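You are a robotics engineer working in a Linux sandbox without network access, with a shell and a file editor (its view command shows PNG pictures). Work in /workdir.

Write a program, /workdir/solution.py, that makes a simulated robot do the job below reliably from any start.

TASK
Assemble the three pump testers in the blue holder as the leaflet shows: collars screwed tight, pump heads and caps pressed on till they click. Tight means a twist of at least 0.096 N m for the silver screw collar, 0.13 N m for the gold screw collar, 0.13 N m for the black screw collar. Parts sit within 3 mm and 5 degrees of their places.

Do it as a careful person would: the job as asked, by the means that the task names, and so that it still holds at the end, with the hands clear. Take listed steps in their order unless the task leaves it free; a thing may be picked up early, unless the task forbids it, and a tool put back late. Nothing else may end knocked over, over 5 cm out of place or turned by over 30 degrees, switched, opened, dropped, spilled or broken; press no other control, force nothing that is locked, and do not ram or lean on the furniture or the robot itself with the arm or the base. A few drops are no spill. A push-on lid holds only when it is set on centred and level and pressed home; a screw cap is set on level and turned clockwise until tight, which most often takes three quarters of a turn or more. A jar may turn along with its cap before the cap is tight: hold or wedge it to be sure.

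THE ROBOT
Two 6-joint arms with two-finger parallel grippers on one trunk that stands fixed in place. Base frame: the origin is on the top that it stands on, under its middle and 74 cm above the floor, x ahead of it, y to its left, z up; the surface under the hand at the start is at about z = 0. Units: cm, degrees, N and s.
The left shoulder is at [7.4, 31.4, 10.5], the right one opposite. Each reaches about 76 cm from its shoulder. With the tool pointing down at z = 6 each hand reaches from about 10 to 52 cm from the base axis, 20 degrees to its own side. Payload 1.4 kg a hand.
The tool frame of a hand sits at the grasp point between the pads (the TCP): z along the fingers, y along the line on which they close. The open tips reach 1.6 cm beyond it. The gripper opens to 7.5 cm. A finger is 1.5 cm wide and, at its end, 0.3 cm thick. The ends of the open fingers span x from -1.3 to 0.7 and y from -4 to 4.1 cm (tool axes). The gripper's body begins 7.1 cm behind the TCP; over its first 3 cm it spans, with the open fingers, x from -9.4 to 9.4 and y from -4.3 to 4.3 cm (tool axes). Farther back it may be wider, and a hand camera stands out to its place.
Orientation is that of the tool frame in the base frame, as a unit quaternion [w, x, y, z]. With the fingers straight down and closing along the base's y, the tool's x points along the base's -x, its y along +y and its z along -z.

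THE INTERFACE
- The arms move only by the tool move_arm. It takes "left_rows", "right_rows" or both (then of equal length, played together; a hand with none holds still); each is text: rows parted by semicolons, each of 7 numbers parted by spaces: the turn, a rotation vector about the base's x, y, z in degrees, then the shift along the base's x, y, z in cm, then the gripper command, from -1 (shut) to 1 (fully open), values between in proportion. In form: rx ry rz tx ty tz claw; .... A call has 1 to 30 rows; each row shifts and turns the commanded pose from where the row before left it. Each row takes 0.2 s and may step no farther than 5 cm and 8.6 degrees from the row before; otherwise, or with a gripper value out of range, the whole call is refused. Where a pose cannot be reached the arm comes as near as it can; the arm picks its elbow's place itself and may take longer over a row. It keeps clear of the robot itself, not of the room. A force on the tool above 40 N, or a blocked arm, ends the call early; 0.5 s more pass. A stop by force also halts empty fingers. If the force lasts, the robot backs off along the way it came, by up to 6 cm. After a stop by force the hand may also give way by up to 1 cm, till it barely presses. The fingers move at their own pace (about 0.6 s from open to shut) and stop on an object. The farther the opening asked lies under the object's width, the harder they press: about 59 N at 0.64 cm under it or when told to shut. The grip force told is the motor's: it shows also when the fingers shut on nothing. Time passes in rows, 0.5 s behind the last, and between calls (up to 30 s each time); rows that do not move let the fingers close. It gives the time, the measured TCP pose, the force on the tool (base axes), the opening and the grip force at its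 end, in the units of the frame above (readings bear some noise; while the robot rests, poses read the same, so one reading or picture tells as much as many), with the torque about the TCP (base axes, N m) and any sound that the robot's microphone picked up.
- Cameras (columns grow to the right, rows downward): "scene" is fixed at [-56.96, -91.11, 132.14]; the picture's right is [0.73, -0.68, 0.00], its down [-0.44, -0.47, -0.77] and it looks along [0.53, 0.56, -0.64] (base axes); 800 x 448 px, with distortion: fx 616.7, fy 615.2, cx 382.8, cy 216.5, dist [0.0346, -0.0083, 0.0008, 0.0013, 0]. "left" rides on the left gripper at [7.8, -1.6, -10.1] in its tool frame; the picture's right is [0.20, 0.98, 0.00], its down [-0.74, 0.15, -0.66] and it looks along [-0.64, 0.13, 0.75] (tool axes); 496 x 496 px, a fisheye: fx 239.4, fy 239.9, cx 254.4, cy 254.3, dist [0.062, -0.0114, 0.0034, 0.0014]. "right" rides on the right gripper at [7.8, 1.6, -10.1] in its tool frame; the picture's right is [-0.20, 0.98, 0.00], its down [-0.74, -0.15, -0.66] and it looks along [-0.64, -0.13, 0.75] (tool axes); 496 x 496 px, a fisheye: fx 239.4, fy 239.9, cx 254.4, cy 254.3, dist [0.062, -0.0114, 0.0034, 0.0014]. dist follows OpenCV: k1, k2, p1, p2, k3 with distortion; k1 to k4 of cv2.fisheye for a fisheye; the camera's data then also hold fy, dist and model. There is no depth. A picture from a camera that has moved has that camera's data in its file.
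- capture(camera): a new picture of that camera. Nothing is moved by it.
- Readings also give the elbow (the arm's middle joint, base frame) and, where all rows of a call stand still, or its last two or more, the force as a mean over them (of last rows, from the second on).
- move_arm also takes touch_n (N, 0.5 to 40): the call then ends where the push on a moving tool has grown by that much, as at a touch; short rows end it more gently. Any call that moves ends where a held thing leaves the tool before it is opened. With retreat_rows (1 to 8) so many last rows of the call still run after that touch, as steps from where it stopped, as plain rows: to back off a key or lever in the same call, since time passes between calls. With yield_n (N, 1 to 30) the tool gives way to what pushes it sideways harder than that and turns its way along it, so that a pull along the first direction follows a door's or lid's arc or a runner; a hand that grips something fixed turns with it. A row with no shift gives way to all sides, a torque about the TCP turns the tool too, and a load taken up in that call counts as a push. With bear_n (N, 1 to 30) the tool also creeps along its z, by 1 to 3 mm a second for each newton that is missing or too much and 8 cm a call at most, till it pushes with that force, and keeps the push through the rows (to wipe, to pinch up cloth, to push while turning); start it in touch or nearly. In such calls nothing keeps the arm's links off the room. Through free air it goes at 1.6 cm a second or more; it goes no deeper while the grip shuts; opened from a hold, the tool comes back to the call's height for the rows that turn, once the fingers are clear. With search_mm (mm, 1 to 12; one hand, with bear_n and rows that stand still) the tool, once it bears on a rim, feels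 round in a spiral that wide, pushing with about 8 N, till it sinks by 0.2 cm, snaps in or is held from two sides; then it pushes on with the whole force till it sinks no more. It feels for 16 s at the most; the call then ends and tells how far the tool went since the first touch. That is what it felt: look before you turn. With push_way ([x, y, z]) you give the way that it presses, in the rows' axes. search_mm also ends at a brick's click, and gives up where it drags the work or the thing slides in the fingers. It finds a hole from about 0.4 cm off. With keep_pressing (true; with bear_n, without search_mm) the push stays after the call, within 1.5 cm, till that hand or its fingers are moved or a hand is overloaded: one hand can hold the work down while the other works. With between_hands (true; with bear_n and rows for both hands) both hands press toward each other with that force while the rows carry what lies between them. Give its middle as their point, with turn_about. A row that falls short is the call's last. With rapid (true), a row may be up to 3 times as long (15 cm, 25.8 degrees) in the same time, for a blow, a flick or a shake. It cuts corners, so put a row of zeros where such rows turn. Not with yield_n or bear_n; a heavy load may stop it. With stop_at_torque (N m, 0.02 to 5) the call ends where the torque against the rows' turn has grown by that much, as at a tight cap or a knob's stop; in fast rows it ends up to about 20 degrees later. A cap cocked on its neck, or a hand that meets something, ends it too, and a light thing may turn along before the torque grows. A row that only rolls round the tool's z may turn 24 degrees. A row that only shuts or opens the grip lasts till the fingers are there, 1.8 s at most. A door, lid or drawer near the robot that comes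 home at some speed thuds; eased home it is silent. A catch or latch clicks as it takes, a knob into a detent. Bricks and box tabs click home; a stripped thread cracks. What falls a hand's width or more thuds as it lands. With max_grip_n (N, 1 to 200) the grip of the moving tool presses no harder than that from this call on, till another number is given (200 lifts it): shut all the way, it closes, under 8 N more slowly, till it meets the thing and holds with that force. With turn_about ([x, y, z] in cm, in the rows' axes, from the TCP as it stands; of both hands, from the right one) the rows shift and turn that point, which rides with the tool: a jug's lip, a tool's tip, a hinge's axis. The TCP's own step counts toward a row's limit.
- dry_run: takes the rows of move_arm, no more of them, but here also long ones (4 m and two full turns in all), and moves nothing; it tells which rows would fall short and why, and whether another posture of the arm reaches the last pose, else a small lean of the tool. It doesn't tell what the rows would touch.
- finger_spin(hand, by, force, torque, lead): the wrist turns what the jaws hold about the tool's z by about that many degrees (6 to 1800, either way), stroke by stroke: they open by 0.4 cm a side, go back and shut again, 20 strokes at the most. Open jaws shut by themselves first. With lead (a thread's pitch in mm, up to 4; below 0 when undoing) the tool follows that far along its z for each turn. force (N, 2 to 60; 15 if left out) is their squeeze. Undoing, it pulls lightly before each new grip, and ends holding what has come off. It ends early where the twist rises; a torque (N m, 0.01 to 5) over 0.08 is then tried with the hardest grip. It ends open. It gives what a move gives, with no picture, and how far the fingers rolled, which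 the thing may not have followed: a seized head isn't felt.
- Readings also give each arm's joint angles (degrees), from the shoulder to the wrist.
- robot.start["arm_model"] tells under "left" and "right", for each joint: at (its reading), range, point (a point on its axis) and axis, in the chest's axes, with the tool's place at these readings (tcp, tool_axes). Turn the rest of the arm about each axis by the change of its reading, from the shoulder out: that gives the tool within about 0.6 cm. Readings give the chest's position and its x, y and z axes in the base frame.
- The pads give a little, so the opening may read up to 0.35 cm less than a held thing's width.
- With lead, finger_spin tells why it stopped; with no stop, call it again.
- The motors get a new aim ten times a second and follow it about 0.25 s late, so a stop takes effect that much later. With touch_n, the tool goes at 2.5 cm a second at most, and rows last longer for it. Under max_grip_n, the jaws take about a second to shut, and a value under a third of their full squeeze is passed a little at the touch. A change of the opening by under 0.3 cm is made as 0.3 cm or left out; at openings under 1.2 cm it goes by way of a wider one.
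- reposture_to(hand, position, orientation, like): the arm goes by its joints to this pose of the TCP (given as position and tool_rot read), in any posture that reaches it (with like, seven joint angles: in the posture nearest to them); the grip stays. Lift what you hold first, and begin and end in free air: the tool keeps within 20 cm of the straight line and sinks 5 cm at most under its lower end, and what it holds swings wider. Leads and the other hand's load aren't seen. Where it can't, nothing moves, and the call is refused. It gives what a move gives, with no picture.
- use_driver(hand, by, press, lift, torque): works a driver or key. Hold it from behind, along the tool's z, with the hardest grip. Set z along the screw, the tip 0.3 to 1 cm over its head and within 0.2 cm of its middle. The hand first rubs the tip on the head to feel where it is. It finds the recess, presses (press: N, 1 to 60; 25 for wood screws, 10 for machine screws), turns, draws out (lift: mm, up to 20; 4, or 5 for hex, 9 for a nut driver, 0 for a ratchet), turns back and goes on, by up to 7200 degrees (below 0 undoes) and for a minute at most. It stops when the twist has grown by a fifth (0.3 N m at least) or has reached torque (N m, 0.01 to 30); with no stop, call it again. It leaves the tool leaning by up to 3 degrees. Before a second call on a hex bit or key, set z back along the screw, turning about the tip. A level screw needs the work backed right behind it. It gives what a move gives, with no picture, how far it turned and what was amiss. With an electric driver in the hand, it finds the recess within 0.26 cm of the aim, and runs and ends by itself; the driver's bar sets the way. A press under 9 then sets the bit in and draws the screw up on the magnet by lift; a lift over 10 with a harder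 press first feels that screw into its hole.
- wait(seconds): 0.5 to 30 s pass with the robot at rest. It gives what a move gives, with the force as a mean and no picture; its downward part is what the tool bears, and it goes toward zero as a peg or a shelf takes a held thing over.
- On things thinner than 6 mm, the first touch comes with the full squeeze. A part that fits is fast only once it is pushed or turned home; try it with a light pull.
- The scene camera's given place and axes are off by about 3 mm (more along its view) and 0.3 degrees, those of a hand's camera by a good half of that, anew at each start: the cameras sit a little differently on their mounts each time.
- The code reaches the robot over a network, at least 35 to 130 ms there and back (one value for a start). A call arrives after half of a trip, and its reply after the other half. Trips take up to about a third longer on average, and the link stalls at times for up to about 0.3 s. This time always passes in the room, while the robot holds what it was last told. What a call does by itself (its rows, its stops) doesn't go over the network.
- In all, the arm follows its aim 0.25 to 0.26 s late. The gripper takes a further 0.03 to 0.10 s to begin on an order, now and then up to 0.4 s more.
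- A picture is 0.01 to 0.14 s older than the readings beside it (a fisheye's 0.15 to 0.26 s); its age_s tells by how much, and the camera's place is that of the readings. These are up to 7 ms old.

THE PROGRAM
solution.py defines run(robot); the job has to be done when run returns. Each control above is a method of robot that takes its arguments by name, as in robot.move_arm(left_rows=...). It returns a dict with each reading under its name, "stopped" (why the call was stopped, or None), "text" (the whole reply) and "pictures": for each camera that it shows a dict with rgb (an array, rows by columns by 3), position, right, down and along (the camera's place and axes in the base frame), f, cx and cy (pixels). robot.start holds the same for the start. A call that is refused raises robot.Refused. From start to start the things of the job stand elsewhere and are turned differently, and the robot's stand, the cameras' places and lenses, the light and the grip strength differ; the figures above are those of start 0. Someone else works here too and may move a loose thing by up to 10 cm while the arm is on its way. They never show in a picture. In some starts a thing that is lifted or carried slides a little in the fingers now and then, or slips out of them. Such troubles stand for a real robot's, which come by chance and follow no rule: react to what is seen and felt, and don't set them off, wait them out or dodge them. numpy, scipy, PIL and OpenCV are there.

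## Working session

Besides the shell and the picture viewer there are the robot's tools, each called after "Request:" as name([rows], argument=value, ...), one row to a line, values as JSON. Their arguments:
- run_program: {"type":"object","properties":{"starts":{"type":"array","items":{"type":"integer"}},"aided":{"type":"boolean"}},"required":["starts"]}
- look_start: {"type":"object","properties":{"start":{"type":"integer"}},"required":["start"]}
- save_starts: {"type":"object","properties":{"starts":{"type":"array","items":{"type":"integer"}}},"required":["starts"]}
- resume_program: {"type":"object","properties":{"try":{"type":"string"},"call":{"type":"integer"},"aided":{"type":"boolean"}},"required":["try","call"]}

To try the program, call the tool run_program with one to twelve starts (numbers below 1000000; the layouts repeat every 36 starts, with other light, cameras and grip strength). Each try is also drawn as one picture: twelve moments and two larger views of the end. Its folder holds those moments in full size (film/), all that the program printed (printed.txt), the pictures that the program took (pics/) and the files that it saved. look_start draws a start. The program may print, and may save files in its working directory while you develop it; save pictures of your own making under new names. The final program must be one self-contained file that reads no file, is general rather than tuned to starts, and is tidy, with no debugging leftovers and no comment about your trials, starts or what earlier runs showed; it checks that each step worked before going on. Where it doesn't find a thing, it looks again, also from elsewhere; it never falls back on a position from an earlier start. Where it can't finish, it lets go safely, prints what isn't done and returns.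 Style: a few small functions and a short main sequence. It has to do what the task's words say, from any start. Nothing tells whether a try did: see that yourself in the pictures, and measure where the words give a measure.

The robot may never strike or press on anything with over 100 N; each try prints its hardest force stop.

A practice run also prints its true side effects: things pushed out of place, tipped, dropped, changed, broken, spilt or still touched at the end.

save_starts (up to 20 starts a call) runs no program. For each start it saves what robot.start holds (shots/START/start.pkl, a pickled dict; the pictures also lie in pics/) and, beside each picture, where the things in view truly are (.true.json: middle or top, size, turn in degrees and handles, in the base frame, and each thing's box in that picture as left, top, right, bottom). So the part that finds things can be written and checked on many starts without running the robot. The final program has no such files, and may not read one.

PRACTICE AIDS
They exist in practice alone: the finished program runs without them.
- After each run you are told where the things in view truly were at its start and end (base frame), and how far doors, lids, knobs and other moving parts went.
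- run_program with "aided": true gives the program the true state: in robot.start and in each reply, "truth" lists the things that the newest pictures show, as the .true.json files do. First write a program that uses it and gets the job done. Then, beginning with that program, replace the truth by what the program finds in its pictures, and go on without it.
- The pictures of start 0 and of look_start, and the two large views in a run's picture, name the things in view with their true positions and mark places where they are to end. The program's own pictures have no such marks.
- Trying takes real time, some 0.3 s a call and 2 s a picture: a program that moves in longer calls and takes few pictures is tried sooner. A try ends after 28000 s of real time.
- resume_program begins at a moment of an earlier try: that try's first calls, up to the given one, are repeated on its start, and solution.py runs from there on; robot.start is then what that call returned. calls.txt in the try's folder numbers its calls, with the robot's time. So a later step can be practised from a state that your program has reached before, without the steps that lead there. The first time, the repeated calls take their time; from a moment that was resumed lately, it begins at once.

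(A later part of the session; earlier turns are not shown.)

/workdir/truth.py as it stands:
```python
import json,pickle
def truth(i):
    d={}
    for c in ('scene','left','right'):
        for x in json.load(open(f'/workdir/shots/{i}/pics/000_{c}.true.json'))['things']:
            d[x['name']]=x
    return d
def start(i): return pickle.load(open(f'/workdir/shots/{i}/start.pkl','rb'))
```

```bash
cd /workdir && cat src/d_parts.py src/f_plan.py
```

```text
# ---------------------------------------------------------------- the parts

KINDS = ("bottle", "pump", "collar", "head", "cap")
NECK_HEIGHT, FLANGE = 1.5, 0.15


def circle(radius, z):
    """Points round a level circle, with its directions there."""
    R = turn(2, np.linspace(0, 2 * np.pi, int(8 * radius) + 8, endpoint=False))
    return np.stack([radius * R[..., 0] + z * UP, R[..., 1]], 1)


@dataclass(frozen=True)
class Grasp:
    """Where on a part's axis the fingers close and on what width; a twist makes them close along that axis."""
    height: float
    width: float
    twist: float = 0.0
    roll: float = 0.0


@dataclass(eq=False)
class Part:
    """A part with its pose: z runs up its axis from its seat, x points to its label or nozzle."""
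    kind: str
    tester: Tester
    p: np.ndarray = None
    R: np.ndarray = None
    sureness: float = 0.0  # how sure it is which way the labels or the open end face
    missed: tuple = ()  # the places at which it has gone missing, the latest first
    fell: bool = False
    engaged: bool = False  # it is on its thread or half pressed on, and must not be lifted
    turned: float = 0.0  # how far it has been screwed on
    done: bool = False

    def __str__(self):
        return f"{self.tester.bottle} {self.kind}"

    def sections(self):
        """Rows (radius, bottom, top) up the axis; a bottle's first is square."""
        t = self.tester
        return {"bottle": [(t.width / 2, 0, t.height - NECK_HEIGHT), (t.neck / 2, t.height - NECK_HEIGHT, t.height)],
                "pump": [(0.15, 2.7 - t.pump_length, -2), (0.5, -2, 0), (t.neck / 2 - 0.05, 0, FLANGE),
                         (0.57, FLANGE, 1.5), (0.25, 1.5, 2.7)],
                "collar": [(t.collar / 2 + 0.15, 0, 0.5), (t.collar / 2, 0.5, 1.8)],
                "head": [(t.head / 2, 0, 1.6)],
                "cap": [(t.collar / 2 + 0.22, 0, 5)]}[self.kind]

    def rings(self):
        """Rows (radius, height) of the circles that show on it besides its sections' rims."""
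        t, r = self.tester, self.sections()[0][0]
        return {"bottle": [(t.neck / 2 - 0.33, t.height)], "collar": [(0.66, 1.8)],
                "cap": [(r, 0.95), (r - 0.27, 5)]}.get(self.kind, [])

    @property
    def middle(self):
        return self.p + self.R[:, 2] * (self.sections()[0][1] + self.sections()[-1][2]) / 2

    @property
    def on_table(self):
        return self.middle[2] < (self.tester.height / 2 + 0.3 if self.kind == "bottle" else 3)

    def covers(self, points, margin):
        """Which points (in its own frame) lie within it, or less than a margin outside."""
        inside = np.zeros(points.shape[:-1], bool)
        for k, (r, foot, top) in enumerate(self.sections()):
            out = np.abs(points[..., :2]).max(-1) if (self.kind, k) == ("bottle", 0) else norm(points[..., :2])
            inside |= (out < r + margin) & (points[..., 2] > foot - margin) & (points[..., 2] < top + margin)
        return inside

    def marks(self, eye):
        """Points on the edges that it shows to an eye, and the directions of these edges."""
        eye = (eye - self.p) @ self.R
        rows = [circle(r, z) for r, z in self.rings()]
        for k, (r, foot, top) in enumerate(self.sections()):
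            heights = np.linspace(foot, top, int(2 * (top - foot)) + 3)[1:-1]
            if (self.kind, k) == ("bottle", 0):
                rows += [outline(rectangle(-r, r, -r, r, z), [6] * 4)[:, :2] for z in (foot, top)]
                sides = grid((0.05 - r, r - 0.05), (0.05 - r, r - 0.05))
            else:
                rows += [circle(r, foot), circle(r, top)]
                a = np.arctan2(eye[1], eye[0]) + vec(-1, 1) * np.arccos(min(r / norm(eye[:2]), 1))
                sides = r * np.c_[np.cos(a), np.sin(a)]
            rows.append([((*side, z), UP) for side in sides for z in heights])
        points, ways = np.vstack(rows).transpose(1, 0, 2)
        rays = points + np.geomspace(0.1, 9, 14)[:, None, None] * unit(eye - points)
        shown = ~self.covers(rays, -0.02).any(0)
        return points[shown] @ self.R.T + self.p, ways[shown] @ self.R.T

    def patches(self, eye):
        """Its paints, each with points that show this paint to an eye."""
        t, r = self.tester, self.sections()[0][0]
        rings = {"bottle": [(t.bottle, 0.6 * r, 1), (t.bottle, 0.4 * r, t.height - 1.2)],
                 "pump": [(t.colour, 0.3, 0.8), ("silver", 0.3, -1)],
                 "collar": [(t.colour, 0.65 * r, 0.6), (t.colour, 0.8 * r, 1.6)],
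                 "head": [(t.colour, 0.45 * r, 0.6), (t.colour, 0.45 * r, 1.4)],
                 "cap": [(t.colour, r, 0.45), ("silver", 0.6 * r, 2.7)]}[self.kind]
        for paint, radius, z in rings:
            ring = circle(radius, 0)[:, 0] @ self.R.T
            facing = ring[np.argsort(ring @ (self.p - eye))[:7]] if radius == r else ring
            yield paint, self.p + self.R[:, 2] * z + facing

    def stances(self, upset):
        """The ways in which it may rest on the table: as it was laid out, or after a fall."""
        lying = list(turn(2, np.arange(0, 360, 20) * DEG) @ turn(1, (84 if self.kind == "pump" else 90) * DEG))
        standing = list(turn(2, np.arange(0, 90, 15) * DEG)) if self.kind == "bottle" else [np.eye(3)]
        if not upset:
            return lying if self.kind == "cap" else standing
        return lying + {"bottle": standing, "pump": []}.get(self.kind, standing + [turn(0, np.pi)])

    def resting(self, spot, R):
        """A copy that rests on the table with its middle (a pump: with its flange) over a spot."""
        r, foot, top = np.array(self.sections()).T
        height = np.max(r * norm(R[:2, 2]) - np.minimum(foot * R[2, 2], top * R[2, 2]))
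        centre = 0 if self.kind == "pump" else top[-1] / 2
        return Part(self.kind, self.tester, vec(*spot[:2] - R[:2, 2] * centre, height), R)

    def go(self, other):
        self.p, self.R = other.p, other.R

    def lost(self, why, fell=False):
        """Forgets its pose; gives the trouble to raise."""
        self.missed, self.fell, self.p = (self.middle, *self.missed), fell, None
        self.sureness, self.engaged, self.turned, self.done = 0.0, False, 0.0, False
        return Trouble(f"the {self} {why}")

    def placed(self, p, R):
        """A copy, taken from one frame into another."""
        return Part(self.kind, self.tester, p + R @ self.p, R @ self.R)

    def moved(self, motion):
        """A copy, shifted and turned about its middle."""
        R = exp(motion[3:])
        return Part(self.kind, self.tester, self.middle + motion[:3] + R @ (self.p - self.middle), R @ self.R)

    def solids(self):
        solids = [post(0, 0, r, top, foot) for r, foot, top in self.sections()]
        if self.kind == "bottle":
            solids[0] = Solid(solids[0].centre, solids[0].half + solids[0].radius * vec(1, 1, 0))
        return [solid.moved(self.p, self.R) for solid in solids]

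    def balls(self):
        """Balls (x, y, z, radius) that cover it."""
        wide = 1.3 if self.kind == "bottle" else 1
        return np.array([(*self.p + self.R[:, 2] * z, r * wide) for r, foot, top in self.sections()
                         for z in np.linspace(foot + 0.6 * r, top - 0.3 * r, int((top - foot) / 1.2) + 1)])

    def grasps(self):
        """The ways in which fingers can hold it; the first serves for seating it."""
        t, wide, rolls = self.tester, 2 * self.sections()[0][0], (-13 * DEG, 13 * DEG)
        return {"bottle": [Grasp(t.height - 3.2, wide), Grasp(t.height - 0.6, t.neck)], "pump": [Grasp(1.35, 1.14)],
                "collar": [Grasp(1.55, t.collar)] + [Grasp(1.7, t.collar, roll=roll) for roll in rolls],
                "head": [Grasp(1.1, wide)] + [Grasp(1.45, wide, roll=roll) for roll in rolls],
                "cap": [Grasp(3.6, wide), Grasp(2, wide), Grasp(2.5, 5, twist=np.pi / 2)]}[self.kind]

    def seated(self, cell):
        """A copy at its place in the finished tester."""
        t = self.tester
        mouth = POCKET_FLOOR + t.height
        z = {"bottle": POCKET_FLOOR, "pump": mouth, "collar": mouth - 1.3, "head": mouth + 1.8, "cap": mouth - 0.9}[self.kind]
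        p, R = cell.frame()
        return Part(self.kind, t, p + R @ vec(0, t.pocket_y, z), R)

    def gates(self):
        """Rows (height above its seat, free drop below, play) of the edges on which it may catch on its way down."""
        return {"bottle": [(HOLDER_TOP - POCKET_FLOOR, 1.6, 0.22)], "pump": [(self.tester.pump_length - 2.7, 3.8, 0.5), (2, 2, 0.25)],
                "collar": [(2.7, 1.1, 0.45), (1.5, 0.9, 0.26)], "head": [(0.8, 0.7, 0.26)],
                "cap": [(4.3, 1.2, 0.45), (1.45, 1.2, 0.26)]}[self.kind]

    def ledge(self):
        """How far aside of its seat it is sure to land on what stands there, and at what height above the seat."""
        return {"bottle": (0.7, HOLDER_TOP - POCKET_FLOOR), "collar": (self.tester.collar / 2 - 0.05, 3.93),
                "head": (0.6, 0.8), "cap": (self.tester.collar / 2 - 0.1, 4.3)}[self.kind]

    @property
    def rise(self):
        """How far above this place it is clear of what holds it."""
        seated = {"bottle": 5, "pump": self.tester.pump_length - 1.2, "collar": 5.3, "head": 2.4, "cap": 5.8}[self.kind]
        return 4 if self.on_table and self.kind != "bottle" else seated

    def racked(self, cell):
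        """A copy of a pump at its place in the rack."""
        p, R = cell.frame()
        return Part(self.kind, self.tester, p + R @ vec(RACK_X, self.tester.rack_y, RACK_TOP), R)


# ---------------------------------------------------------------- planning grasps

SPINS = np.arange(0, 360, 7.5) * DEG
PITCHES = np.arange(-125, 126, 5) * DEG
BEST_PITCH = {"bottle": 15, "pump": 30, "collar": 15, "head": 15, "cap": 55}
PRESSED = ("head", "cap")
PLAY = 1.2  # how much wider than a part the fingers open


@dataclass
class Move:
    """One carry: the arm, its hold on the part where it lies, and the part's next place."""
    arm: Arm
    grasp: Grasp
    pitch: float
    spin: float
    goal: Part
    score: float
    index: tuple  # of the hold among the scores


def tool_pose(part, grasp, spin, pitch):
    """The tool's pose when it holds a part."""
    R = part.R @ attitude(spin, pitch, grasp.roll) @ turn(2, grasp.twist)
    return part.p + part.R[:, 2] * grasp.height - R @ GRIP, R


def hold_room(cell, arm, part, p, R, width, rise, more=()):
    """How safe tool poses on a part are (0 to 1), from its place up to a height above it."""
    rises = 0, rise / 2, rise
    stack = [other for other in cell.parts if other.tester is part.tester and (
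        other.kind == part.kind or other.p is not None and norm((other.p - part.p)[:2]) < 1)]
    hand, solids = hand_balls(arm.side, width + PLAY), cell.solids(arm, stack) + list(more)
    hand = hand[hand[:, 3] > 0.46] if part.kind == "pump" else hand
    slack = np.min([arm.slack(inverse(arm.shoulder, p + UP * z, R)) for z in (-0.5, *rises)], 0)
    score = np.minimum(0.3 + slack / (9 * DEG), 1) * (slack > 0)
    for z in rises:
        if (left := score > 0).any():
            q = inverse(arm.shoulder, p[left] + UP * z, R[left])
            allowed = 0.25 + 0.75 * allowed_room(arm.side, arm.to_motors(q), width + PLAY)
            score[left] = np.minimum(score[left], (np.minimum(clearance(arm.shoulder, q, hand, solids), allowed) + cell.leeway) / 1.65)
    if part.kind in PRESSED and not part.on_table and (left := score > 0).any():
        strength = np.minimum(arm.strength(inverse(arm.shoulder, p[left], R[left]), width) / 36, 1)
        score[left] *= 0.05 + 0.95 * strength ** 3 if part.engaged else 0.7 + 0.3 * strength
    return np.maximum(score, 0)


def novelty(cell, arm, part, p, R):
    """A factor that counts against tool poses like those in which the part has given trouble."""
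    factor = np.ones(len(p))
    for name, other, p0, R0 in cell.tried:
        if name == str(part) and other is arm:
            factor *= 1 - 0.4 * np.exp(-(norm(log(R @ R0.T)) / (20 * DEG)) ** 2) * (norm(p - p0) < 3)
    return factor


def hold_scores(cell, part, more=()):
    """How good each hold (arm, grasp, spin, pitch) on a part is, for taking it from its place or setting it there."""
    spin, pitch = grid(SPINS, PITCHES).T
    best = (15 if part.engaged else BEST_PITCH[part.kind]) * DEG
    scores = np.zeros((2, len(part.grasps()), len(spin)))
    for (a, arm), (g, grasp) in product(enumerate(cell.arms), enumerate(part.grasps())):
        p, R = tool_pose(part, grasp, spin, pitch)
        fits = (np.abs(R[:, 2, 1]) < 0.3) & (R[:, 2, 2] < 0.05) & (part.on_table or g == 0)
        fits &= np.cos(4 * spin) > 0.999 if (part.kind, g) == ("bottle", 0) else True
        fits &= np.abs(np.sin(pitch)) > 0.999 if grasp.twist else True
        fits &= abs(part.R[2, 2]) > 0.5 or not grasp.roll
        fits &= np.abs(pitch - 20 * DEG) < 16 * DEG if part.kind == "collar" and not part.on_table else True
        if part.on_table:
            liking = (0.7 - 0.3 * R[:, 2, 2]) * (1 - np.abs(R[:, 2, 1])) * (1 - 0.15 * min(g, 1) - 0.1 * grasp.twist)
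        else:
            liking = np.maximum(1 - 0.7 * np.abs(pitch - best), 0.6 - 0.4 * np.abs(pitch + best))
        if fits.any():
            room = hold_room(cell, arm, part, p[fits], R[fits], grasp.width, part.rise, more)
            scores[a, g, fits] = room * np.maximum(liking[fits], 0) * novelty(cell, arm, part, p[fits], R[fits])
    return scores.reshape(2, -1, len(SPINS), len(PITCHES))


def best_move(cell, here, there, goal):
    """The move with the best hold that suits two places. A standing round part may arrive spun any way."""
    apart = np.subtract.outer(SPINS, SPINS)[..., None]
    alike = np.cos(2 * apart) > 0.999 if goal.kind == "bottle" else np.ones(apart.shape)
    here, there = here[:, :, :, None], there[:, :, None]
    both = (0.8 * np.minimum(here, there) + 0.2 * here * there) * alike
    arm, grasp, spin, _, pitch = np.unravel_index(both.argmax(), both.shape)
    return Move(cell.arms[arm], goal.grasps()[grasp], PITCHES[pitch], SPINS[spin], goal, both.max(), (arm, grasp, spin, pitch))


def leave(cell, part, move):
    """How good a hold can be at best, for the room that the controller leaves it. Near the robot's body a dry run tells."""
    arm, opening = move.arm, move.grasp.width + PLAY
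    p, R = tool_pose(part, move.grasp, move.spin, move.pitch)
    shifts = np.vstack([vec(1, 0.5, 0)[:, None] * part.rise * UP] + [r * turn(2, np.arange(4) * np.pi / 2)[..., 0] for r in (0.25, 0.6)])
    q = arm.to_motors(inverse(arm.shoulder, p + shifts, R))
    q = np.clip(np.where(np.isnan(q), q[2], q), LOWEST, HIGHEST)
    if allowed_room(arm.side, q, opening).min() > 1.5 and abs(q[2, 0]) < 75 * DEG:
        return 1.0
    cell.park(cell.arms[arm is cell.arms[0]])
    outside = np.clip(q[0] * vec(0.8, 1, 1, 1, 1, 1) - vec(0, 0.15, 0.3, 0, 0, 0), LOWEST, HIGHEST)
    barred = arm.barred(np.vstack([np.linspace(arm.aim, outside, 7)[1:], (outside + q[0]) / 2, q]), opening)
    return min([0 if k < 10 else 0.04 if k < 14 else 0.15 for k in barred if k > 6], default=1.0)


def feasible_move(cell, part, here, there, goal):
    """The best move whose hold the controller allows; those that it does not are marked down in the scores."""
    while (move := best_move(cell, here, there, goal)).score > 0:
        if here[move.index] <= (most := leave(cell, part, move)):
            break
        here[move.index] = most
    return move


def free_spots(cell, part, count=45):
    """Copies of a part that rest on the bare table, well away from all else."""
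    spots = RANDOM.uniform((16, cell.holder[1] - 45, 1), (40, cell.holder[1] + 45, 1), (60 * count, 3))
    room = np.min([solid.distance(spots) for solid in cell.furniture() + cell.part_solids([part])], 0)
    nearest = max([np.eye(3), turn(1, np.pi / 2), turn(1, np.pi)], key=lambda R: -abs(R[2, 2] - part.R[2, 2]))
    stances = [nearest, nearest, np.eye(3)] + [turn(1, np.pi / 2)] * int(part.R[2, 2] < -0.5 or part.kind == "cap")
    spots = spots[np.argsort(-np.minimum(room, 7.5), kind="stable")][:count]
    return [part.resting(spot, turn(2, RANDOM.uniform(0, 2 * np.pi)) @ stances[k % len(stances)])
            for k, spot in enumerate(spots)]


def direct_move(cell, part):
    seat, here = part.seated(cell), hold_scores(cell, part)
    return feasible_move(cell, part, here, here if part.engaged else hold_scores(cell, seat), seat)


def relay_move(cell, part, more=()):
    """The best move to a spot on the table from which the part is easier to seat."""
    seat, moves = part.seated(cell), []
    here, there = hold_scores(cell, part), hold_scores(cell, seat)
    for spot in free_spots(cell, part):
        at = hold_scores(cell, spot, more)
        moves.append(feasible_move(cell, part, here, at, spot))
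        onward = best_move(cell, at, there, seat).score + 0.05 * at.max()
        moves[-1].score = 0.5 * min(moves[-1].score, onward) + 0.1 * moves[-1].score * onward
    return max(moves, key=lambda move: move.score)


def making_room(cell, part):
    """The moves that take a loose neighbour out of the way to a part, each with that neighbour."""
    before, keep_free = hold_scores(cell, part).max(), [post(*part.middle[:2], 12, 5)]
    for other in cell.parts:
        if other is not part and other.p is not None and other.on_table and norm(other.middle - part.middle) < 22:
            p, other.p = other.p, None
            after = hold_scores(cell, part).max()
            other.p = p
            if after > 1.5 * before + 0.1:
                move = relay_move(cell, other, keep_free)
                move.score = min(move.score, 0.5 * after)
                yield other, move


def choose(cell, parts):
    """The part that is best taken next to get on with the parts of one step, and its move."""
    options = [(part, direct_move(cell, part)) for part in parts]
    if max(move.score for _, move in options) < 0.42:
        options += [(part, relay_move(cell, part)) for part in parts if part.kind != "pump" and not part.engaged]
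    if max(move.score for _, move in options) < 0.12:
        options += [option for part in parts for option in making_room(cell, part)]
    part, move = max(options, key=lambda option: option[1].score)
    if move.score < 0.02 and cell.leeway < 0.8:
        cell.leeway += 0.2
        return choose(cell, parts)
    if move.score <= 0:
        raise Hopeless(f"there is no way to take hold of the {part}")
    return part, move


def hemmed_in(cell):
    """A small part that is better moved out of its corner before the testers stand in the way, and that move."""
    testers = [solid for part in cell.parts for solid in part.seated(cell).solids()]
    for part in cell.parts:
        if part.kind != "bottle" and part.p is not None and part.on_table:
            later = hold_scores(cell, part, testers).max()
            if later < 0.4 and hold_scores(cell, part).max() > later + 0.12:
                return part, relay_move(cell, part, testers)
    return None


def placing(cell, arm, goal):
    """The best way for the arm to bring the part that it holds to a goal: its score, and the goal spun to suit."""
    spun = goal.R @ turn(2, (0, np.pi) if goal.kind == "bottle" else SPINS)
    R = spun @ arm.held.R.T
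    p = goal.p - R @ arm.held.p
    way = np.nan_to_num(norm(inverse(arm.shoulder, p, R) - arm.joints()))
    scores = hold_room(cell, arm, goal, p, R, arm.width, goal.rise) * (1 - 0.04 * way) * (1 - np.abs(R[:, 2, 1]))
    scores *= novelty(cell, arm, goal, p, R)
    return scores.max(), Part(goal.kind, goal.tester, goal.p, spun[scores.argmax()])
```

```bash
cd /workdir && cat src/e_sight.py; cat tr.py
```

```text
# ---------------------------------------------------------------- seeing the parts

# Shades (see below) of the bottles, of the metal and plastic parts and of the holder, less those of the wood.
PAINTS = {"serum": (-0.8, -1.05, -1.6), "foundation": (-0.2, 0.5, -0.15), "cleanser": (-0.3, -1.4, 0.8),
          "silver": (-0.15, -0.7, -0.17), "gold": (-0.45, 1.5, 0.63), "black": (-1.2, -0.75, -0.22),
          "wood": (-0.1, 0, 0), "blue": (-0.7, -2.9, -0.2)}
PAINT_SPREAD = vec(0.4, 0.4, 0.22)
MOTIONS = np.eye(6)


def shades(rgb):
    """Brightness, redness over blueness, and greenness, on a logarithmic scale."""
    return np.log(rgb + 8) @ np.float32([[1, 9, -7], [1, 0, 14], [1, -9, -7]]) / 3


def edge_field(view):
    """How sharply an edge stands out at each pixel, as a vector at twice the edge's angle."""
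    if view.field is None:
        image = cv2.GaussianBlur(shades(view.rgb) * np.float32([1, 0.4, 0.3]), (0, 0), 0.7)
        gx, gy = (cv2.Scharr(image, cv2.CV_32F, *order) / 32 for order in ((1, 0), (0, 1)))
        energy = cv2.GaussianBlur((gx * gx + gy * gy).sum(2), (0, 0), 2.5) + 0.025 ** 2
        view.field = np.dstack([(gy * gy - gx * gx).sum(2), -2 * (gx * gy).sum(2)]) / energy[..., None]
    return view.field


def wood_shade(view):
    if view.wood is None:
        seen = shades(view.rgb[10:300:5, ::5]).reshape(-1, 3)
        wooden = seen[(seen[:, 1] > 0.9) & (seen[:, 0] > 3.8)]
        view.wood = np.median(wooden, 0) if len(wooden) > 60 else vec(4.9, 1.3, 0.2)
    return view.wood


def edge_fit(part, view, motions, hiding=()):
    """How well the part's edges agree with a picture after each small motion (shift, turn)."""
    points, ways = part.marks(view.t)
    shown = visible(view, points, hiding)
    if shown.sum() < 8:
        return np.zeros(len(motions))
    points, ways = points[shown], ways[shown]
    way = unit(view.project(points + 0.01 * ways) - view.project(points))
    doubled = np.c_[way[:, 0] ** 2 - way[:, 1] ** 2, 2 * way[:, 0] * way[:, 1]]
    moved = (points - part.middle) @ exp(motions[:, 3:]).transpose(0, 2, 1) + part.middle + motions[:, None, :3]
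    fits = np.tanh(0.6 * (sample(edge_field(view), view.project(moved)) * doubled).sum(-1))
    return fits.sum(1) / max(len(points), len(shown) / 2)


def fit(part, view, ranges, steps, hiding=()):
    """The part moved, by up to the given motions either way, to where it fits a picture best; and how well."""
    ranges = np.array(ranges)
    for _ in range(3):
        motions = grid(*[np.linspace(-1, 1, n) for n in steps]) @ ranges
        scores = edge_fit(part, view, motions, hiding)
        part = part.moved(motions[scores.argmax()])
        ranges, steps = ranges * 1.5 / (np.array(steps)[:, None] - 1), [5] * len(steps)
    return part, scores.max()


def paint_shares(view, paint, points):
    """For each point, the chance that what shows there has the paint."""
    seen = shades(sample(view.rgb, view.project(points))) - wood_shade(view)
    likeness = 1 / (1 + norm((seen[:, None] - np.float32(list(PAINTS.values()))) / PAINT_SPREAD) ** 2) ** 2
    return likeness[:, list(PAINTS).index(paint)] / likeness.sum(1)


def paint_fit(part, view, hiding=()):
    """How well a picture shows the part's own colours at its place, and wood beside it (0 to 1)."""

    def share(paint, points):
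        points = points[~behind(hiding, view.t, points)]
        return paint_shares(view, paint, points).mean() if len(points) else 0.4

    ring = circle(part.sections()[0][0] + 1.2, 0)[:, 0] + part.middle * vec(1, 1, 0)
    beside_it = share("wood", ring[np.argsort(norm(ring - view.t))[:len(ring) // 2]])
    return np.prod([share(*patch) ** 0.5 for patch in part.patches(view.t)]) * (0.65 + 0.35 * beside_it)


def label_evidence(bottle, view, hiding):
    """How much a picture speaks for the labels, with their red strips, being on the bottle's x faces."""
    r, evidence = bottle.tester.width / 2, 0.0
    strips = grid(bottle.tester.height - 4.6 + vec(-0.4, 0, 0.4, 1.3), np.linspace(0.7 - r, r - 0.7, 7), [r])[:, ::-1]
    for k, R in enumerate(bottle.R @ turn(2, np.arange(4) * np.pi / 2)):
        points = strips @ R.T + bottle.p
        facing = unit(view.t - points[10]) @ R[:, 0]
        if facing > 0.2 and visible(view, points, hiding).mean() > 0.8:
            red, green, _ = np.log(sample(view.rgb, view.project(points)) + 8).T
            redness = np.median((red - green).reshape(4, 7), 1)
            evidence += (-1) ** k * facing * np.clip((redness[:3].max() - redness[3] - 0.2) / 0.15, -1, 2)
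    return evidence


def band_evidence(cap, view, hiding):
    """How much a picture speaks for the band round the cap's open end being where its pose has it."""
    ring = circle(cap.sections()[0][0], 0)[:, 0] @ cap.R.T
    facing = ring[np.argsort(ring @ (cap.p - view.t))[:7]]
    points = cap.p + facing + vec(0.55, 1.5, 3.5, 4.45)[:, None, None] * cap.R[:, 2]
    if visible(view, points.reshape(-1, 3), hiding).mean() < 0.9:
        return 0.0
    steps = np.minimum(norm(np.diff(shades(sample(view.rgb, view.project(points))), axis=0)), 0.8).mean(1)
    return 8 * (steps[0] - steps[2]) * norm(np.cross(unit(view.t - cap.middle), cap.R[:, 2])) ** 4


def orient(cell, part, views):
    """Settles which faces of a bottle bear the labels, or which end of a cap is open."""
    test = {"bottle": label_evidence, "cap": band_evidence}.get(part.kind)
    hiding, evidence = cell.furniture() + cell.part_solids([part]), min(part.sureness, 1.5)
    for view in best_views(views, part.middle, hiding, 8) if test else ():
        seen, score = fit(part, view, 0.6 * MOTIONS[:2], (9, 9), hiding)
        evidence += test(seen, view, hiding) * np.clip(3 * score, 0, 1) * 25 / norm(view.t - part.p)
    if evidence < 0:
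        part.go(part.moved(np.r_[0, 0, 0, part.R[:, 2] * np.pi / 2 if part.kind == "bottle" else part.R[:, 0] * np.pi]))
    part.sureness = abs(evidence)


def oddness(views, xs, ys):
    """A map of how unlike bare wood the table looks in all pictures that show it."""
    points = np.stack(np.broadcast_arrays(xs[:, None], ys, 0.9), -1)
    total, weight = np.zeros((2, len(xs), len(ys)))
    for view in views:
        seen = shades(sample(cv2.GaussianBlur(view.rgb, (0, 0), 0.8), view.project(points)))
        wooden = np.float32(norm((seen - wood_shade(view)) / vec(0.55, 0.6, 0.3)) < 1)[..., None]
        around = cv2.blur(seen * wooden, (31, 31)) / (cv2.blur(wooden, (31, 31))[..., None] + 1e-6)
        quality = sight(view.arm, view.R[None], view.t[None], points.reshape(-1, 3)).reshape(total.shape)
        total += quality * np.log(cv2.blur(np.minimum(norm(seen - around), 0.6), (3, 3)) + 0.02)
        weight += quality
    return np.float32(np.exp(total / (weight + 1e-9)) * (weight > 0.05))


def table_map(cell, views):
    xs, ys = np.arange(2, 56, 0.25), cell.holder[1] + np.arange(-58, 57, 0.25)
    return oddness(views, xs, ys), grid(xs, ys, [0.3]).reshape(len(xs), len(ys), 3)


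def find_leaflet(cell):
    """Fits the leaflet's foot to where the bare wood ends."""
    odd, points = table_map(cell, cell.views)
    poses = grid(np.arange(2, 20, 0.4), np.arange(-30, -17, 0.5), np.arange(-10, 10, 1) * DEG) + cell.holder
    width = np.arange(-20.8, 21, 1.3)

    def level(xs, ys):
        at = grid(xs, ys, [0]) @ turn(2, -poses[:, 2]) + poses[:, None] * vec(1, 1, 0)
        return np.minimum(sample(odd, 4 * (at - points[0, 0])[..., 1::-1]), 0.3).mean(1)

    cell.leaflet = poses[np.argmax(2 * level((-0.7, 1), width) - level([-2.3], width) - 0.15 * level((0, 2), (-22.5, 22.5)))]


def odd_spots(cell, views, known):
    """Places on the table where something lies that is none of the known solids."""
    odd, points = table_map(cell, views)
    taken = np.min([solid.distance(points) for solid in known], 0) < 0.9
    odd[taken] = 0.05
    blobs = cv2.GaussianBlur(odd, (0, 0), 2) + cv2.GaussianBlur(odd, (0, 0), 5) - 1.5 * cv2.GaussianBlur(odd, (0, 0), 11)
    peaks = (blobs == maximum_filter(blobs, 15)) & (blobs > 0.1) & ~taken
    return points[peaks][np.argsort(-blobs[peaks])][:45]


def painted_spots(cell, part, views, known):
    """The places on the table at which the pictures agree best on the part's paint."""
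    xs, ys = np.arange(2, 56, 0.5), cell.holder[1] + np.arange(-58, 57, 0.5)
    paint, height = (part.tester.bottle, 2.5) if part.kind == "bottle" else (part.tester.colour, 0.9)
    points = grid(xs, ys, [height])
    total, weight = np.zeros((2, len(points)))
    for view in views:
        quality = sight(view.arm, view.R[None], view.t[None], points)[0]
        total += quality * paint_shares(view, paint, points)
        weight += quality
    free = np.min([solid.distance(points) for solid in known], 0) > 0.7
    share = cv2.GaussianBlur((free * total / (weight + 0.3)).reshape(len(xs), -1), (0, 0), height)
    peaks = np.flatnonzero((share == maximum_filter(share, 7)) & (share > 0.15))
    return points[peaks[np.argsort(-share.flat[peaks])[:4]]]


def best_views(views, point, hiding, count=5):
    worth = [sight(view.arm, view.R[None], view.t[None], point[None])[0, 0] / norm(view.t - point) for view in views]
    ranked = (views[i] for i in np.argsort(worth)[::-1] if worth[i] > 0)
    return list(islice((view for view in ranked if not behind(hiding, view.t, point[None])[0]), count))


def weigh(part, views, reach, hiding):
    """The part shifted to where it fits several pictures best, each with some slack; and how well."""
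    offsets = np.arange(-reach, reach + 0.01, 0.25)
    motions = grid(offsets, offsets) @ MOTIONS[:2]
    slack = 0.25 * norm(motions[:, None] - motions) ** 2
    fits = np.array([edge_fit(part, view, motions, hiding) - slack for view in views])
    weights = [1 / norm(view.t - part.p) for view in views]
    scores = np.average(fits.max(2), 0, weights)
    best = scores.argmax()
    paints = [paint_fit(part.moved(motions[i]), view, hiding) for i, view in zip(fits[:, best].argmax(1), views)]
    return part.moved(motions[best]), (scores[best] + 0.45 * np.average(paints, 0, weights)) * (1 - 0.3 / len(views))


def recognise(part, spot, views, stances, hiding):
    """The best pose for a part near a spot on the table, and its score."""
    guesses = [part.resting(spot, R) for R in stances]
    if np.mean([paint_shares(view, *list(guesses[0].patches(view.t))[1]) for view in views]) < 0.12:
        return None, 0.0
    best = max((weigh(guess, views[:3], 1.5, hiding) for guess in guesses), key=lambda found: found[1])[0]
    turns = (-10, -5, 0, 5, 10) if part.kind == "bottle" or abs(best.R[2, 2]) < 0.5 else (0,)
    return max((weigh(best.moved(MOTIONS[5] * a * DEG), views, 1, hiding) for a in turns), key=lambda found: found[1])


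def find_parts(cell, parts, views, upset=False, enough=0.36):
    """Gives poses to those parts that the pictures show on the table."""
    known, found, places = cell.furniture() + cell.part_solids(parts), [], []
    hints = [(spot, parts) for spot in odd_spots(cell, views, known)]
    hints += [(spot, [part]) for part in parts for spot in painted_spots(cell, part, views, known)]
    for spot, likely in hints:
        near = best_views(views, vec(*spot[:2], 1.3), known)
        hiding = [solid for solid in known if solid.distance(spot + UP) < 4]
        found += [(*recognise(part, spot, near, part.stances(upset), hiding), part) for part in likely if near]
    found = [(guess, score * 0.75 ** sum(norm(guess.middle - place) < 1.5 for place in part.missed), part)
             for guess, score, part in found if score > 0.25 and min(solid.distance(guess.middle * vec(1, 1, 0.1)) for solid in known) > 0.6]
    for guess, score, part in sorted(found, key=lambda entry: -entry[1]):
        place = next((place for place in places if norm(guess.middle - next(iter(place.values()))[0].middle) < 3), None)
        if place is None:
            places.append(place := {})
        place.setdefault(part, (guess, score))
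    scores = np.array([[place.get(part, (None, 0))[1] for place in places] for part in parts])
    for i, j in zip(*linear_sum_assignment(scores, maximize=True)):
        if scores[i, j] > enough:
            parts[i].go(places[j][parts[i]][0])
            orient(cell, parts[i], views)
"""dev tracing of core"""
import sys,time,pickle,copy,traceback,io
import numpy as np, core, dv, aid
from core import *
np.set_printoptions(linewidth=200,suppress=True,precision=2)
G=dict(cell=None,robot=None,shots=[],out=None)
def P(*a):
    r=G['robot']
    if G['out'] is None: G['out']=open('trace.txt','w')
    print(f'[{r.n} {r.clock:.0f}]',*a,file=G['out'],flush=True)
def B(*a):
    P(*a); print(f'[{G["robot"].n} {G["robot"].clock:.0f}]',*a,flush=True)
def caller(k=2): return sys._getframe(k).f_code.co_name
def off():
    T=G['robot'].truth; c=G['cell']
    if 'off' not in G and 'short dip tube pump' in T and c.leaflet is not None: G['off']=aid.true_holder(T)-c.holder*vec(1,1,0)
    return G.get('off',np.zeros(3))
def terr(part,R=None):
    x=G['robot'].truth.get(aid.name(part))
    if not x or part.p is None: return ''
    d=np.array(x['centre'])-off()-part.middle
    s=f'T-B {d}'
    if R is not None: s+=f' (along {d@unit(np.cross(UP,R[:,1])):.2f} across {d@R[:,1]:.2f})'
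    return s+f' tilt {x["tilt"]}/{np.degrees(np.arccos(np.clip(part.R[2,2],-1,1))):.0f}'+(' OLD' if x['n']<G['robot'].n-1 else '')
def wrap(owner,name,after=None,before=None):
    if 'db' in sys.modules: return
    f=getattr(owner,name)
    def g(*a,**k):
        c=caller()
        if before: before(c,*a,**k)
        r=f(*a,**k)
        if after: after(c,r,*a,**k)
        return r
    setattr(owner,name,g)
def light(cell):
    c=copy.copy(cell); c.views=[]; b=io.BytesIO(); dv.P(b).dump(c); return b.getvalue()
def a_look(c,v,arm):
    v.n=G['robot'].n
    G['shots'].append(dict(n=v.n,caller=c,cell=light(G['cell']),arm=arm.name,view={k:x for k,x in v.__dict__.items() if k not in('rgb','arm')},truth=copy.deepcopy(G['robot'].truth),off=off(),part=G.get('part')))
    P('look',c,arm.name)
wrap(Arm,'look',a_look)
FIT=core.fit
def a_fit(c,r,part,view,ranges,steps,hiding=()):
    if c in('orient',) or not hasattr(view,'n'): return
    R=view.arm.pose()[1]; d=r[0].middle-part.middle
    P(f'  fit {c} {part} score {r[1]:.2f} paint {paint_fit(r[0],view):.2f} moved {d} rot {log(r[0].R@part.R.T)/DEG}',terr(r[0],R))
wrap(core,'fit',a_fit)
wrap(core,'orient',lambda c,r,cell,part,views:part.kind in('bottle','cap') and P(f'  orient {part} {part.sureness:.1f}'))
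wrap(Arm,'settle',lambda c,r,arm,p,R,*a:P(f'   settle {c} {p} miss {arm.miss(p,R)[:3]} rot {arm.miss(p,R)[3:]/DEG} lines {G.pop("lines",0)} bias {arm.bias/DEG}'))
def a_line(c,r,arm,p,R,pace=0,force=0,*a,**k):
    if c=='settle': G['lines']=G.get('lines',0)+1
    elif c!='lower': P(f'   line {c} {p} f {force} miss {arm.miss(p,R)[:3]} rot {arm.miss(p,R)[3:]/DEG} F {arm.force} w {arm.width}',arm.reply.get('heard',''))
wrap(Arm,'line',a_line)
wrap(Arm,'push',lambda c,r,arm,p,R,force:P(f'   push {c} f {force} at {arm.pose()[0]} miss {arm.miss(p,R)[:3]} rot {arm.miss(p,R)[3:]/DEG} F {arm.force} w {arm.width}',arm.reply.get('heard','')))
wrap(Arm,'travel',lambda c,r,arm,p,R,s:P(f'   travel {arm.name} {p} miss {arm.miss(p,R)[:3]} q {arm.motors/DEG}'))
wrap(Arm,'grip',lambda c,r,arm,*a:P(f'   grip {c} {a} w {arm.width} f {arm.reply[arm.name+"_finger_force"]}'))
def a_orbit(c,r,arm,axis,p,R,a,b,force=0,**o):
    T=turn(2,b); m=arm.miss(axis+T@(p-axis),T@R)
    P(f'    orbit {b/DEG:.0f} lag {(arm.aim-arm.motors-arm.bias)[5]*10:.2f} Mz {arm.moment[2]:.2f} miss {m[:3]} rot {m[3:]/DEG} F {arm.force} w {arm.width}')
wrap(Arm,'orbit',a_orbit)
def a_seen(c,r,cell,view,part):
    e=core.fit_holder(cell,view,np.repeat([0.3*DEG,0.2],3))[1]
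    R=view.arm.pose()[1]; L=np.array([unit(np.cross(UP,R[:,1])),R[:,1],UP]); extra=''
    if 0:
        b=[x for x in cell.parts if x.kind=='bottle' and x.tester is part.tester][0]; b=b.placed(r.p-part.p,np.eye(3))
        f,sc=FIT(b,view,[sideways(0.4*L[0]),sideways(0.4*L[1])],(9,9),cell.furniture()+[s for x in cell.parts if x.tester is part.tester and x.kind==part.kind for s in x.solids()])
        extra=f'bottlefit {L@(f.p-b.p)} {sc:.2f}'
    G['as_seen']=r
    P(f'  as_seen {c} shift {L@(r.p-part.p)} edges {len(e)}',extra)
wrap(core,'as_seen',a_seen)
def b_pick(c,cell,part,m):
    G['part']=cell.parts.index(part); G['hops']=0; G['t']=G['robot'].clock
    n=G['robot'].n; dv.save(dict(cell=light(cell),n=n,truth=G['robot'].truth,off=off()),f'ck_{n}.pkl'); save()
    P(f'PICK {part} {m.arm.name} at {part.middle} grasp {part.grasps().index(m.grasp)} pitch {m.pitch/DEG:.0f} spin {m.spin/DEG:.0f} score {m.score:.2f}','RELAY '+str(m.goal.middle) if m.goal.on_table else '',terr(part))
wrap(core,'pick',before=b_pick)
def rel(arm):
    part=arm.part; x=G['robot'].truth.get(aid.name(part))
    if not x: return ''
    R=arm.pose()[1]; L=np.array([unit(np.cross(UP,R[:,1])),R[:,1],UP])
    return f'TRUE {L@(np.array(x["centre"])-off()-part.seated(G["cell"]).middle)} tilt {x["tilt"]}'+(' OLD' if x['n']<G['robot'].n-1 else '')
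def off_of(arm,goal):
    R=arm.pose()[1]; d=arm.part.p-goal.p
    return np.array([unit(np.cross(UP,R[:,1])),R[:,1],UP])@d
def a_peck(c,r,arm,goal,gate,drop):
    d=off_of(arm,goal); ok=d[2]<gate-drop/2; G['hops']+=not ok
    P(f'  PECK {goal} gate {gate:.2f} -> {d[2]-gate:.2f} {ok} at {off_of(arm,G["seen"])[:2]}',rel(arm))
wrap(core,'peck',a_peck)
wrap(core,'feel_in',before=lambda c,cell,arm,goal,*a:G.update(seen=goal))
def a_gauge(c,r,cell,arm,goal):
    G['e']=(r.p-G['as_seen'].p)[2]; P(f'  GAUGE {goal} e {G["e"]:.2f}',rel(arm))
wrap(core,'gauge',a_gauge)
wrap(core,'stack_lean',lambda c,r,cell,view,goal,seen:P('  lean',hand_axes(view.arm,goal)@r/DEG))
wrap(Arm,'regain',before=lambda c,arm:arm.adrift and P('   REGAIN',c,(arm.aim-arm.motors-arm.bias)/DEG))
wrap(core,'press',before=lambda c,arm,part:P('  PRESS strength',arm.strength(arm.joints()[None],arm.width)))
def a_insert(c,r,cell,arm,goal):
    G['sum']=G.get('sum',[])+['!']*(not r)
    P(f'  INSERTED {goal} {r} {arm.name} e {G.pop("e",0):.2f} at {off_of(arm,G["as_seen"])} hops {G["hops"]}',rel(arm))
wrap(core,'goes_in',a_insert)
wrap(core,"lower",lambda c,r,arm,goal,floor,*a:P(f'   lower {c} -> {r:.2f} at {off_of(arm,goal)} F {arm.force}',rel(arm)))
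wrap(core,'measure_hold',lambda c,r,cell,arm,part,b:P(f'  HOLD {part} held {arm.held.p}',terr(part,arm.pose()[1])))
wrap(core,'has_slid',lambda c,r,cell,arm,**k:P('  SLID' if r else '  still',c,arm.part,terr(arm.part,arm.pose()[1])))
def a_coax(c,r,arm,goal,gate,drop):
    G['coax']=G.get('coax',0)+1; P(f'  COAX {goal} gate {gate:.2f} -> {r[1]:.2f} {r[1]>drop/2} at {off_of(arm,G["seen"])[:2]}',rel(arm))
wrap(core,'coax',a_coax)
wrap(core,'leave',lambda c,r,cell,part,move:r<1 and P('  leave',part,r,move.index))
def a_seat(c,r,cell,arm,part):
    P(f'DONE {part} hops {G["hops"]} time {G["robot"].clock-G["t"]:.0f}',terr(part))
    G.setdefault('sum',[]).append(f'{part.tester.bottle[0]}{part.kind[:2]}{G["hops"]}')
wrap(core,'seat',a_seat)
wrap(core,'search',before=lambda c,cell,part:P('SEARCH',part),after=lambda c,r,cell,part:P('FOUND',part,part.middle,terr(part)))
def a_explore(c,r,cell):
    P('holder',cell.holder,'off',off(),'leaflet',cell.leaflet,len(cell.views))
    for p in cell.parts: P('  ',p,None if p.p is None else p.middle,terr(p),'%.1f'%p.sureness)
wrap(core,'explore',a_explore)
wrap(Cell,'__init__',lambda c,r,cell,robot:G.update(cell=cell))
class Abort(Exception): pass
def cprint(*a):
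    B(*a); G['troubles']=G.get('troubles',0)+a[0].startswith('Trying')
    if G['troubles']>G.get('most',9) or G['robot'].clock>3400: raise Abort
if 'db' not in sys.modules: core.print=cprint
def save(): pickle.dump(G['shots'],open('shots.pkl','wb'))
def guard(f):
    def run(robot):
        robot=G['robot']=dv.Spy(robot); robot.say=P; t=time.process_time()
        try: f(robot)
        except Abort: B('DEV ABORT')
        except Exception: traceback.print_exc(file=sys.stdout)
        finally: dv.dump(robot); save(); B(*G.get('sum',[]),'cpu %.0f'%(time.process_time()-t))
    return run
def unlight(b,robot=None):
    class U(pickle.Unpickler):
        def persistent_load(s,i): return robot
    return U(io.BytesIO(b)).load()
def resume(path,robot):
    d=dv.load(path); robot.n=d['n']; robot.truth=d['truth']; G['off']=d['off']; G['cell']=unlight(d['cell'],robot); return G['cell']
```

```bash
cd /workdir && cp -r src src_old11 && cat db.py && cat m1.py && cat s7.py && ls runs | tail -20 && ls cells | head -50
```

```text
"""load the recorded shots of a traced run"""
import pickle,cv2,glob
from ov import *
import tr as _tr
import importlib,core
def load(run,callers=None):
    out=[]
    files=sorted((f for f in glob.glob(f'runs/{run}/pics/*.png') if '/000_' not in f),key=lambda f:int(f.split('/')[-1].split('_')[0]))
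    S=pickle.load(open(f'runs/{run}/shots.pkl','rb')); files=files[len(files)-len(S):]
    for s,f in zip(S,files):
        assert f.endswith(s['arm']+'.png'); f=[f]
        if callers and s['caller'] not in callers: continue
        s['cell']=cell=_tr.unlight(s['cell']); v=View.__new__(View); v.__dict__.update(s['view']); del v.n
        v.arm=cell.arms[s['arm']=='right']; s['file']=f[0]; s['v']=v; s['run']=run
        s['p']=cell.parts[s['part']] if s['part'] is not None else None
        out.append(s)
    return out
def pix(s):
    v=s['v']; v.rgb=cv2.imread(s['file'])[...,::-1].astype(np.float32); v.field=v.wood=None; return v
def tpos(s,part=None):
    x=s['truth'].get(aid.name(part or s['p'])); return np.array(x['centre'])-s['off'],x
import sys,time
from core import *
import core,aid,dv,os
from fake import Fake
from truth import truth
np.set_printoptions(precision=1,suppress=True,linewidth=200)
for i in map(int,sys.argv[1:]):
    r=Fake(i); cell=Cell(r); T=truth(i); T.update(dv.load(f'cells/{i}.pkl')[1] if os.path.exists(f'cells/{i}.pkl') else {}); h=aid.true_holder(T); cell.holder=vec(h[0],h[1],0); aid.fill(cell,T); cell.unknown_height=0
    if any(p.p is None for p in cell.parts): print(i,'missing',[str(p) for p in cell.parts if p.p is None]); cell.parts=[p for p in cell.parts if p.p is not None]
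    out=[] if cell.leaflet is not None else ['no leaflet']; t=time.time()
    for n in range(30):
        left=[p for p in cell.parts if not p.done]
        if not left: break
        try:
            early=hemmed_in(cell) if not any(p.done for p in cell.parts) else None
            part,m=early or choose(cell,[p for p in left if p.kind==left[0].kind])
        except Trouble as e: out.append(f'FAIL {e} {left[0].middle}'); left[0].done=True; continue
        if m.goal.on_table or m.score<0.5: out.append(f'{part}{" E" if early else ""} {m.arm.name} {m.score:.2f} at {part.middle}'+(f' -> {m.goal.middle}' if m.goal.on_table else ''))
        part.go(m.goal); part.done=not m.goal.on_table
    print(i,f'{time.time()-t:.0f}s',*out,sep='\n    ',flush=True)
import re,glob,sys,collections
import numpy as np
rows=[]
for f in sorted(sum([glob.glob(f'runs/{r}_*/trace.txt') for r in sys.argv[1:]],[])):
    cur=None
    for l in open(f):
        if m:=re.search(r'PICK (\w+) (\w+) (\w+) at .* grasp (\d) pitch (-?\d+)',l): cur=dict(run=f.split('/')[1],name=m[1],kind=m[2],arm=m[3],pitch=int(m[5]),pecks=[],ins=[],edges=[]); rows.append(cur)
        elif m:=re.search(r'PECK .* gate ([\d.]+) -> (-?[\d.]+) (\w+) at .* TRUE \[ *(\S+) +(\S+) +(\S+) *\] tilt (\d+)',l): cur['pecks'].append((float(m[1]),float(m[2]),m[3]=='True',*map(float,m.group(4,5,6,7))))
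        elif m:=re.search(r'INSERTED .* (True|False)',l): cur['ins'].append(m[1][0])
        elif m:=re.search(r'as_seen gauge .* edges (\d+)',l): cur['edges'].append(int(m[1]))
        elif 'does not click' in l: cur['ins'].append('noclick')
for kind in('bottle','pump','collar','head','cap'):
    G=collections.defaultdict(list)
    for r in rows:
        if r['kind']==kind and r['pecks']: G[r['pitch']].append(str(sum(not p[2] for p in r['pecks']))+'!'*r['ins'].count('F')+'c'*r['ins'].count('noclick')+'e'*(min(r['edges'],default=99)<26))
    print(kind)
    for k in sorted(G): print('  ',k,' '.join(G[k]))
np.set_printoptions(precision=2,suppress=True,linewidth=200)
print()
for kind,gate in (('bottle',2.6),('collar',2.7),('collar',1.4),('head',0.8),('cap',4.3),('cap',1.4)):
    first=np.array([[p for p in r['pecks'] if abs(p[0]-gate)<0.01][0] for r in rows if r['kind']==kind and any(abs(p[0]-gate)<0.01 for p in r['pecks'])],float)
    allp=np.array([p for r in rows if r['kind']==kind for p in r['pecks'] if abs(p[0]-gate)<0.01],float)
    print(kind,gate,'first: n',len(first),'pass',first[:,2].mean().round(2),'TRUE mean',first[:,3:5].mean(0),'sd',first[:,3:5].std(0),'| failed first mean',first[first[:,2]==0,3:5].mean(0))
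    f=allp[allp[:,2]==0]; rad=np.hypot(f[:,3],f[:,4])
    print('    fails: true stall height hist',dict(zip(*[x.tolist() for x in np.unique(np.round(f[:,5]-gate,1),return_counts=True)])))
    print('    fail radius pct',np.percentile(rad,[2,5,10,25,50]),' believed depth pct',np.percentile(f[:,1],[2,10,50,90,98]))
print()
for kind,gate in (('bottle',2.6),('collar',1.4),('head',0.8),('cap',1.4)):
  for arm in('left','right'):
    first=np.array([[p for p in r['pecks'] if abs(p[0]-gate)<0.01][0] for r in rows if r['kind']==kind and r['arm']==arm and r['pitch']>0 and any(abs(p[0]-gate)<0.01 for p in r['pecks'])],float)
    print(kind,arm,len(first),'median',np.median(first[:,3:5],0),'mean',first[:,3:5].mean(0),'sd',first[:,3:5].std(0),'pass',first[:,2].mean().round(2))
035_start57
035_start58
035_start59
035_start62
035_start75
035_start84
035_start88
036_start58
037_start50
037_start51
037_start53
037_start54
037_start56
037_start57
037_start58
037_start59
037_start62
037_start75
037_start84
037_start88
0.pkl
1.pkl
101.pkl
13.pkl
15.pkl
19.pkl
2.pkl
20.pkl
25.pkl
3.pkl
31.pkl
32.pkl
33.pkl
4.pkl
6.pkl
7.pkl
8.pkl
```

```bash
cd /workdir && for d in runs/037_*; do echo $d; grep -h "Trying\|Stopping\|cpu" $d/printed.txt; done; cat s11.py
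```

```text
runs/037_start50
[1144 1898] Trying again: the foundation cap does not click.
[1262 2103] cbo0 fbo2 sbo4 spu0 fpu0 cpu0 sco14 cco0 fco2 she0 fhe2 che3 cca1 fca0 sca3 cpu 98
runs/037_start51
[1096 1766] cbo0 fbo0 sbo0 spu0 fpu0 cpu0 sco3 cco0 fco2 she2 fhe0 che0 fca0 cca3 sca0 cpu 132
runs/037_start53
[1031 1611] Trying again: the foundation cap does not click.
[1102 1730] Trying again: the cleanser cap does not click.
[1129 1773] cbo0 sbo0 fbo2 spu0 fpu0 cpu1 fco0 cco0 sco4 she4 fhe0 che0 sca4 fca0 cca0 cpu 89
runs/037_start54
[1258 1876] Trying again: the serum cap does not click.
[1288 1924] sbo0 cbo0 fbo0 spu0 fpu0 cpu0 fco0 cco0 sco5 fhe0 che0 she0 fca0 cca3 sca0 cpu 175
runs/037_start56
[1187 1906] Trying again: the foundation cap does not click.
[1214 1950] fbo5 cbo1 sbo0 spu0 fpu0 cpu0 fco0 cco0 sco0 she0 fhe0 che0 sca1 cca0 fca0 cpu 102
runs/037_start57
[388 523] Stopping: the foundation head is not to be found.
[391 531] cpu 94
runs/037_start58
[999 1592] Trying again: the cleanser cap is not where it was.
[1160 1839] fbo0 cbo0 sbo0 spu0 fpu0 cpu0 fco0 cco0 sco0 she3 fhe0 che0 fca0 cca0 sca0 cpu 112
runs/037_start59
[874 1406] Trying again: the foundation head is not where it was.
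[1004 1629] Trying again: the foundation cap does not click.
[1268 2098] Trying again: the serum cap does not go in.
[1341 2220] Trying again: the serum cap does not click.
[1481 2416] sbo0 fbo0 cbo0 spu0 fpu1 cpu7 sco0 fco0 cco6 she0 che0 fhe6 fca0 ! ! sca0 cca2 cpu 108
runs/037_start62
[518 830] Trying again: the fingers do not hold the cleanser collar.
[529 848] Trying again: the fingers do not hold the cleanser collar.
[1489 1583] Trying again: no free way for the right arm.
[1718 1583] Trying again: no free way for the right arm.
[1951 1583] Trying again: no free way for the right arm.
[2190 2047] Trying again: the fingers are held up on their way to the serum head.
[2273 2061] Stopping: there is no way to take hold of the serum head.
[2273 2061] sbo0 fbo0 cbo0 spu0 fpu0 cpu0 fco0 cco0 sco23 fhe2 che0 cpu 435
runs/037_start75
[688 884] Trying again: the fingers do not hold the foundation collar.
[1324 1911] cbo0 fbo0 sbo0 spu0 fpu0 cpu0 sco3 fco3 cco2 fhe0 che0 she0 cca1 sca2 fca11 cpu 114
runs/037_start84
[955 1555] Trying again: the serum cap does not click.
[1071 1706] Trying again: the foundation cap does not click.
[1326 1895] sbo0 fbo2 cbo0 spu0 fpu0 cpu6 sco0 fco0 cco0 she0 che0 fhe0 sca0 fca0 cca0 cpu 103
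runs/037_start88
[1010 1619] Trying again: the cleanser cap does not click.
[1228 1984] fbo2 cbo6 sbo0 spu0 fpu0 cpu0 sco0 cco0 fco0 ! she1 fhe2 che0 cca0 sca12 fca0 cpu 121
import db,sys,time
from db import *
rows=[]
for run in ('037_start50','033_start44','037_start62'):
    S=load(run); cell=S[-1]['cell']; off=S[-1]['off']; ims=[]
    S=[s for s in S if s['caller'] in('survey','calibrate_arm')]
    for side in (1,-1):
        t=vec(8,23*side,0)
        for s in S:
            v=s['v']; v.R,v.t=v.arm.camera(v.motors,cell.arms[s['arm']=='right'].calibration)
            s['q']=sight(v.arm,v.R[None],v.t[None],t[None])[0,0]/norm(v.t-t)*(v.t[1]*side<24)
        for s in sorted(S,key=lambda s:-s['q'])[:2]:
            v=pix(s); im=np.uint8(255*(v.rgb[...,::-1]/255)**0.6); im=cv2.resize(im,None,fx=2,fy=2)
            arm=cell.arms[side<0]
            for m in outline(rectangle(2.4,9.6,20*side,40*side,0.4),[12]*4)[:,0]:
                for d,c in ((-off,(0,255,0)),(arm.calibration[22:]*vec(1,1,0),(0,0,255))):
                    u=v.project(m+d); cv2.circle(im,tuple((2*u+0.5).astype(int)),1,c,-1)
            c=(2*v.project(t)).astype(int); x0,y0=np.clip(c-170,0,992-340); ims.append(im[y0:y0+340,x0:x0+340].copy()); cv2.putText(ims[-1],f'{run} {side}',(3,14),0,0.5,(0,255,255),1)
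    rows.append(np.hstack(ims))
cv2.imwrite('v/b.png',np.vstack(rows))
```

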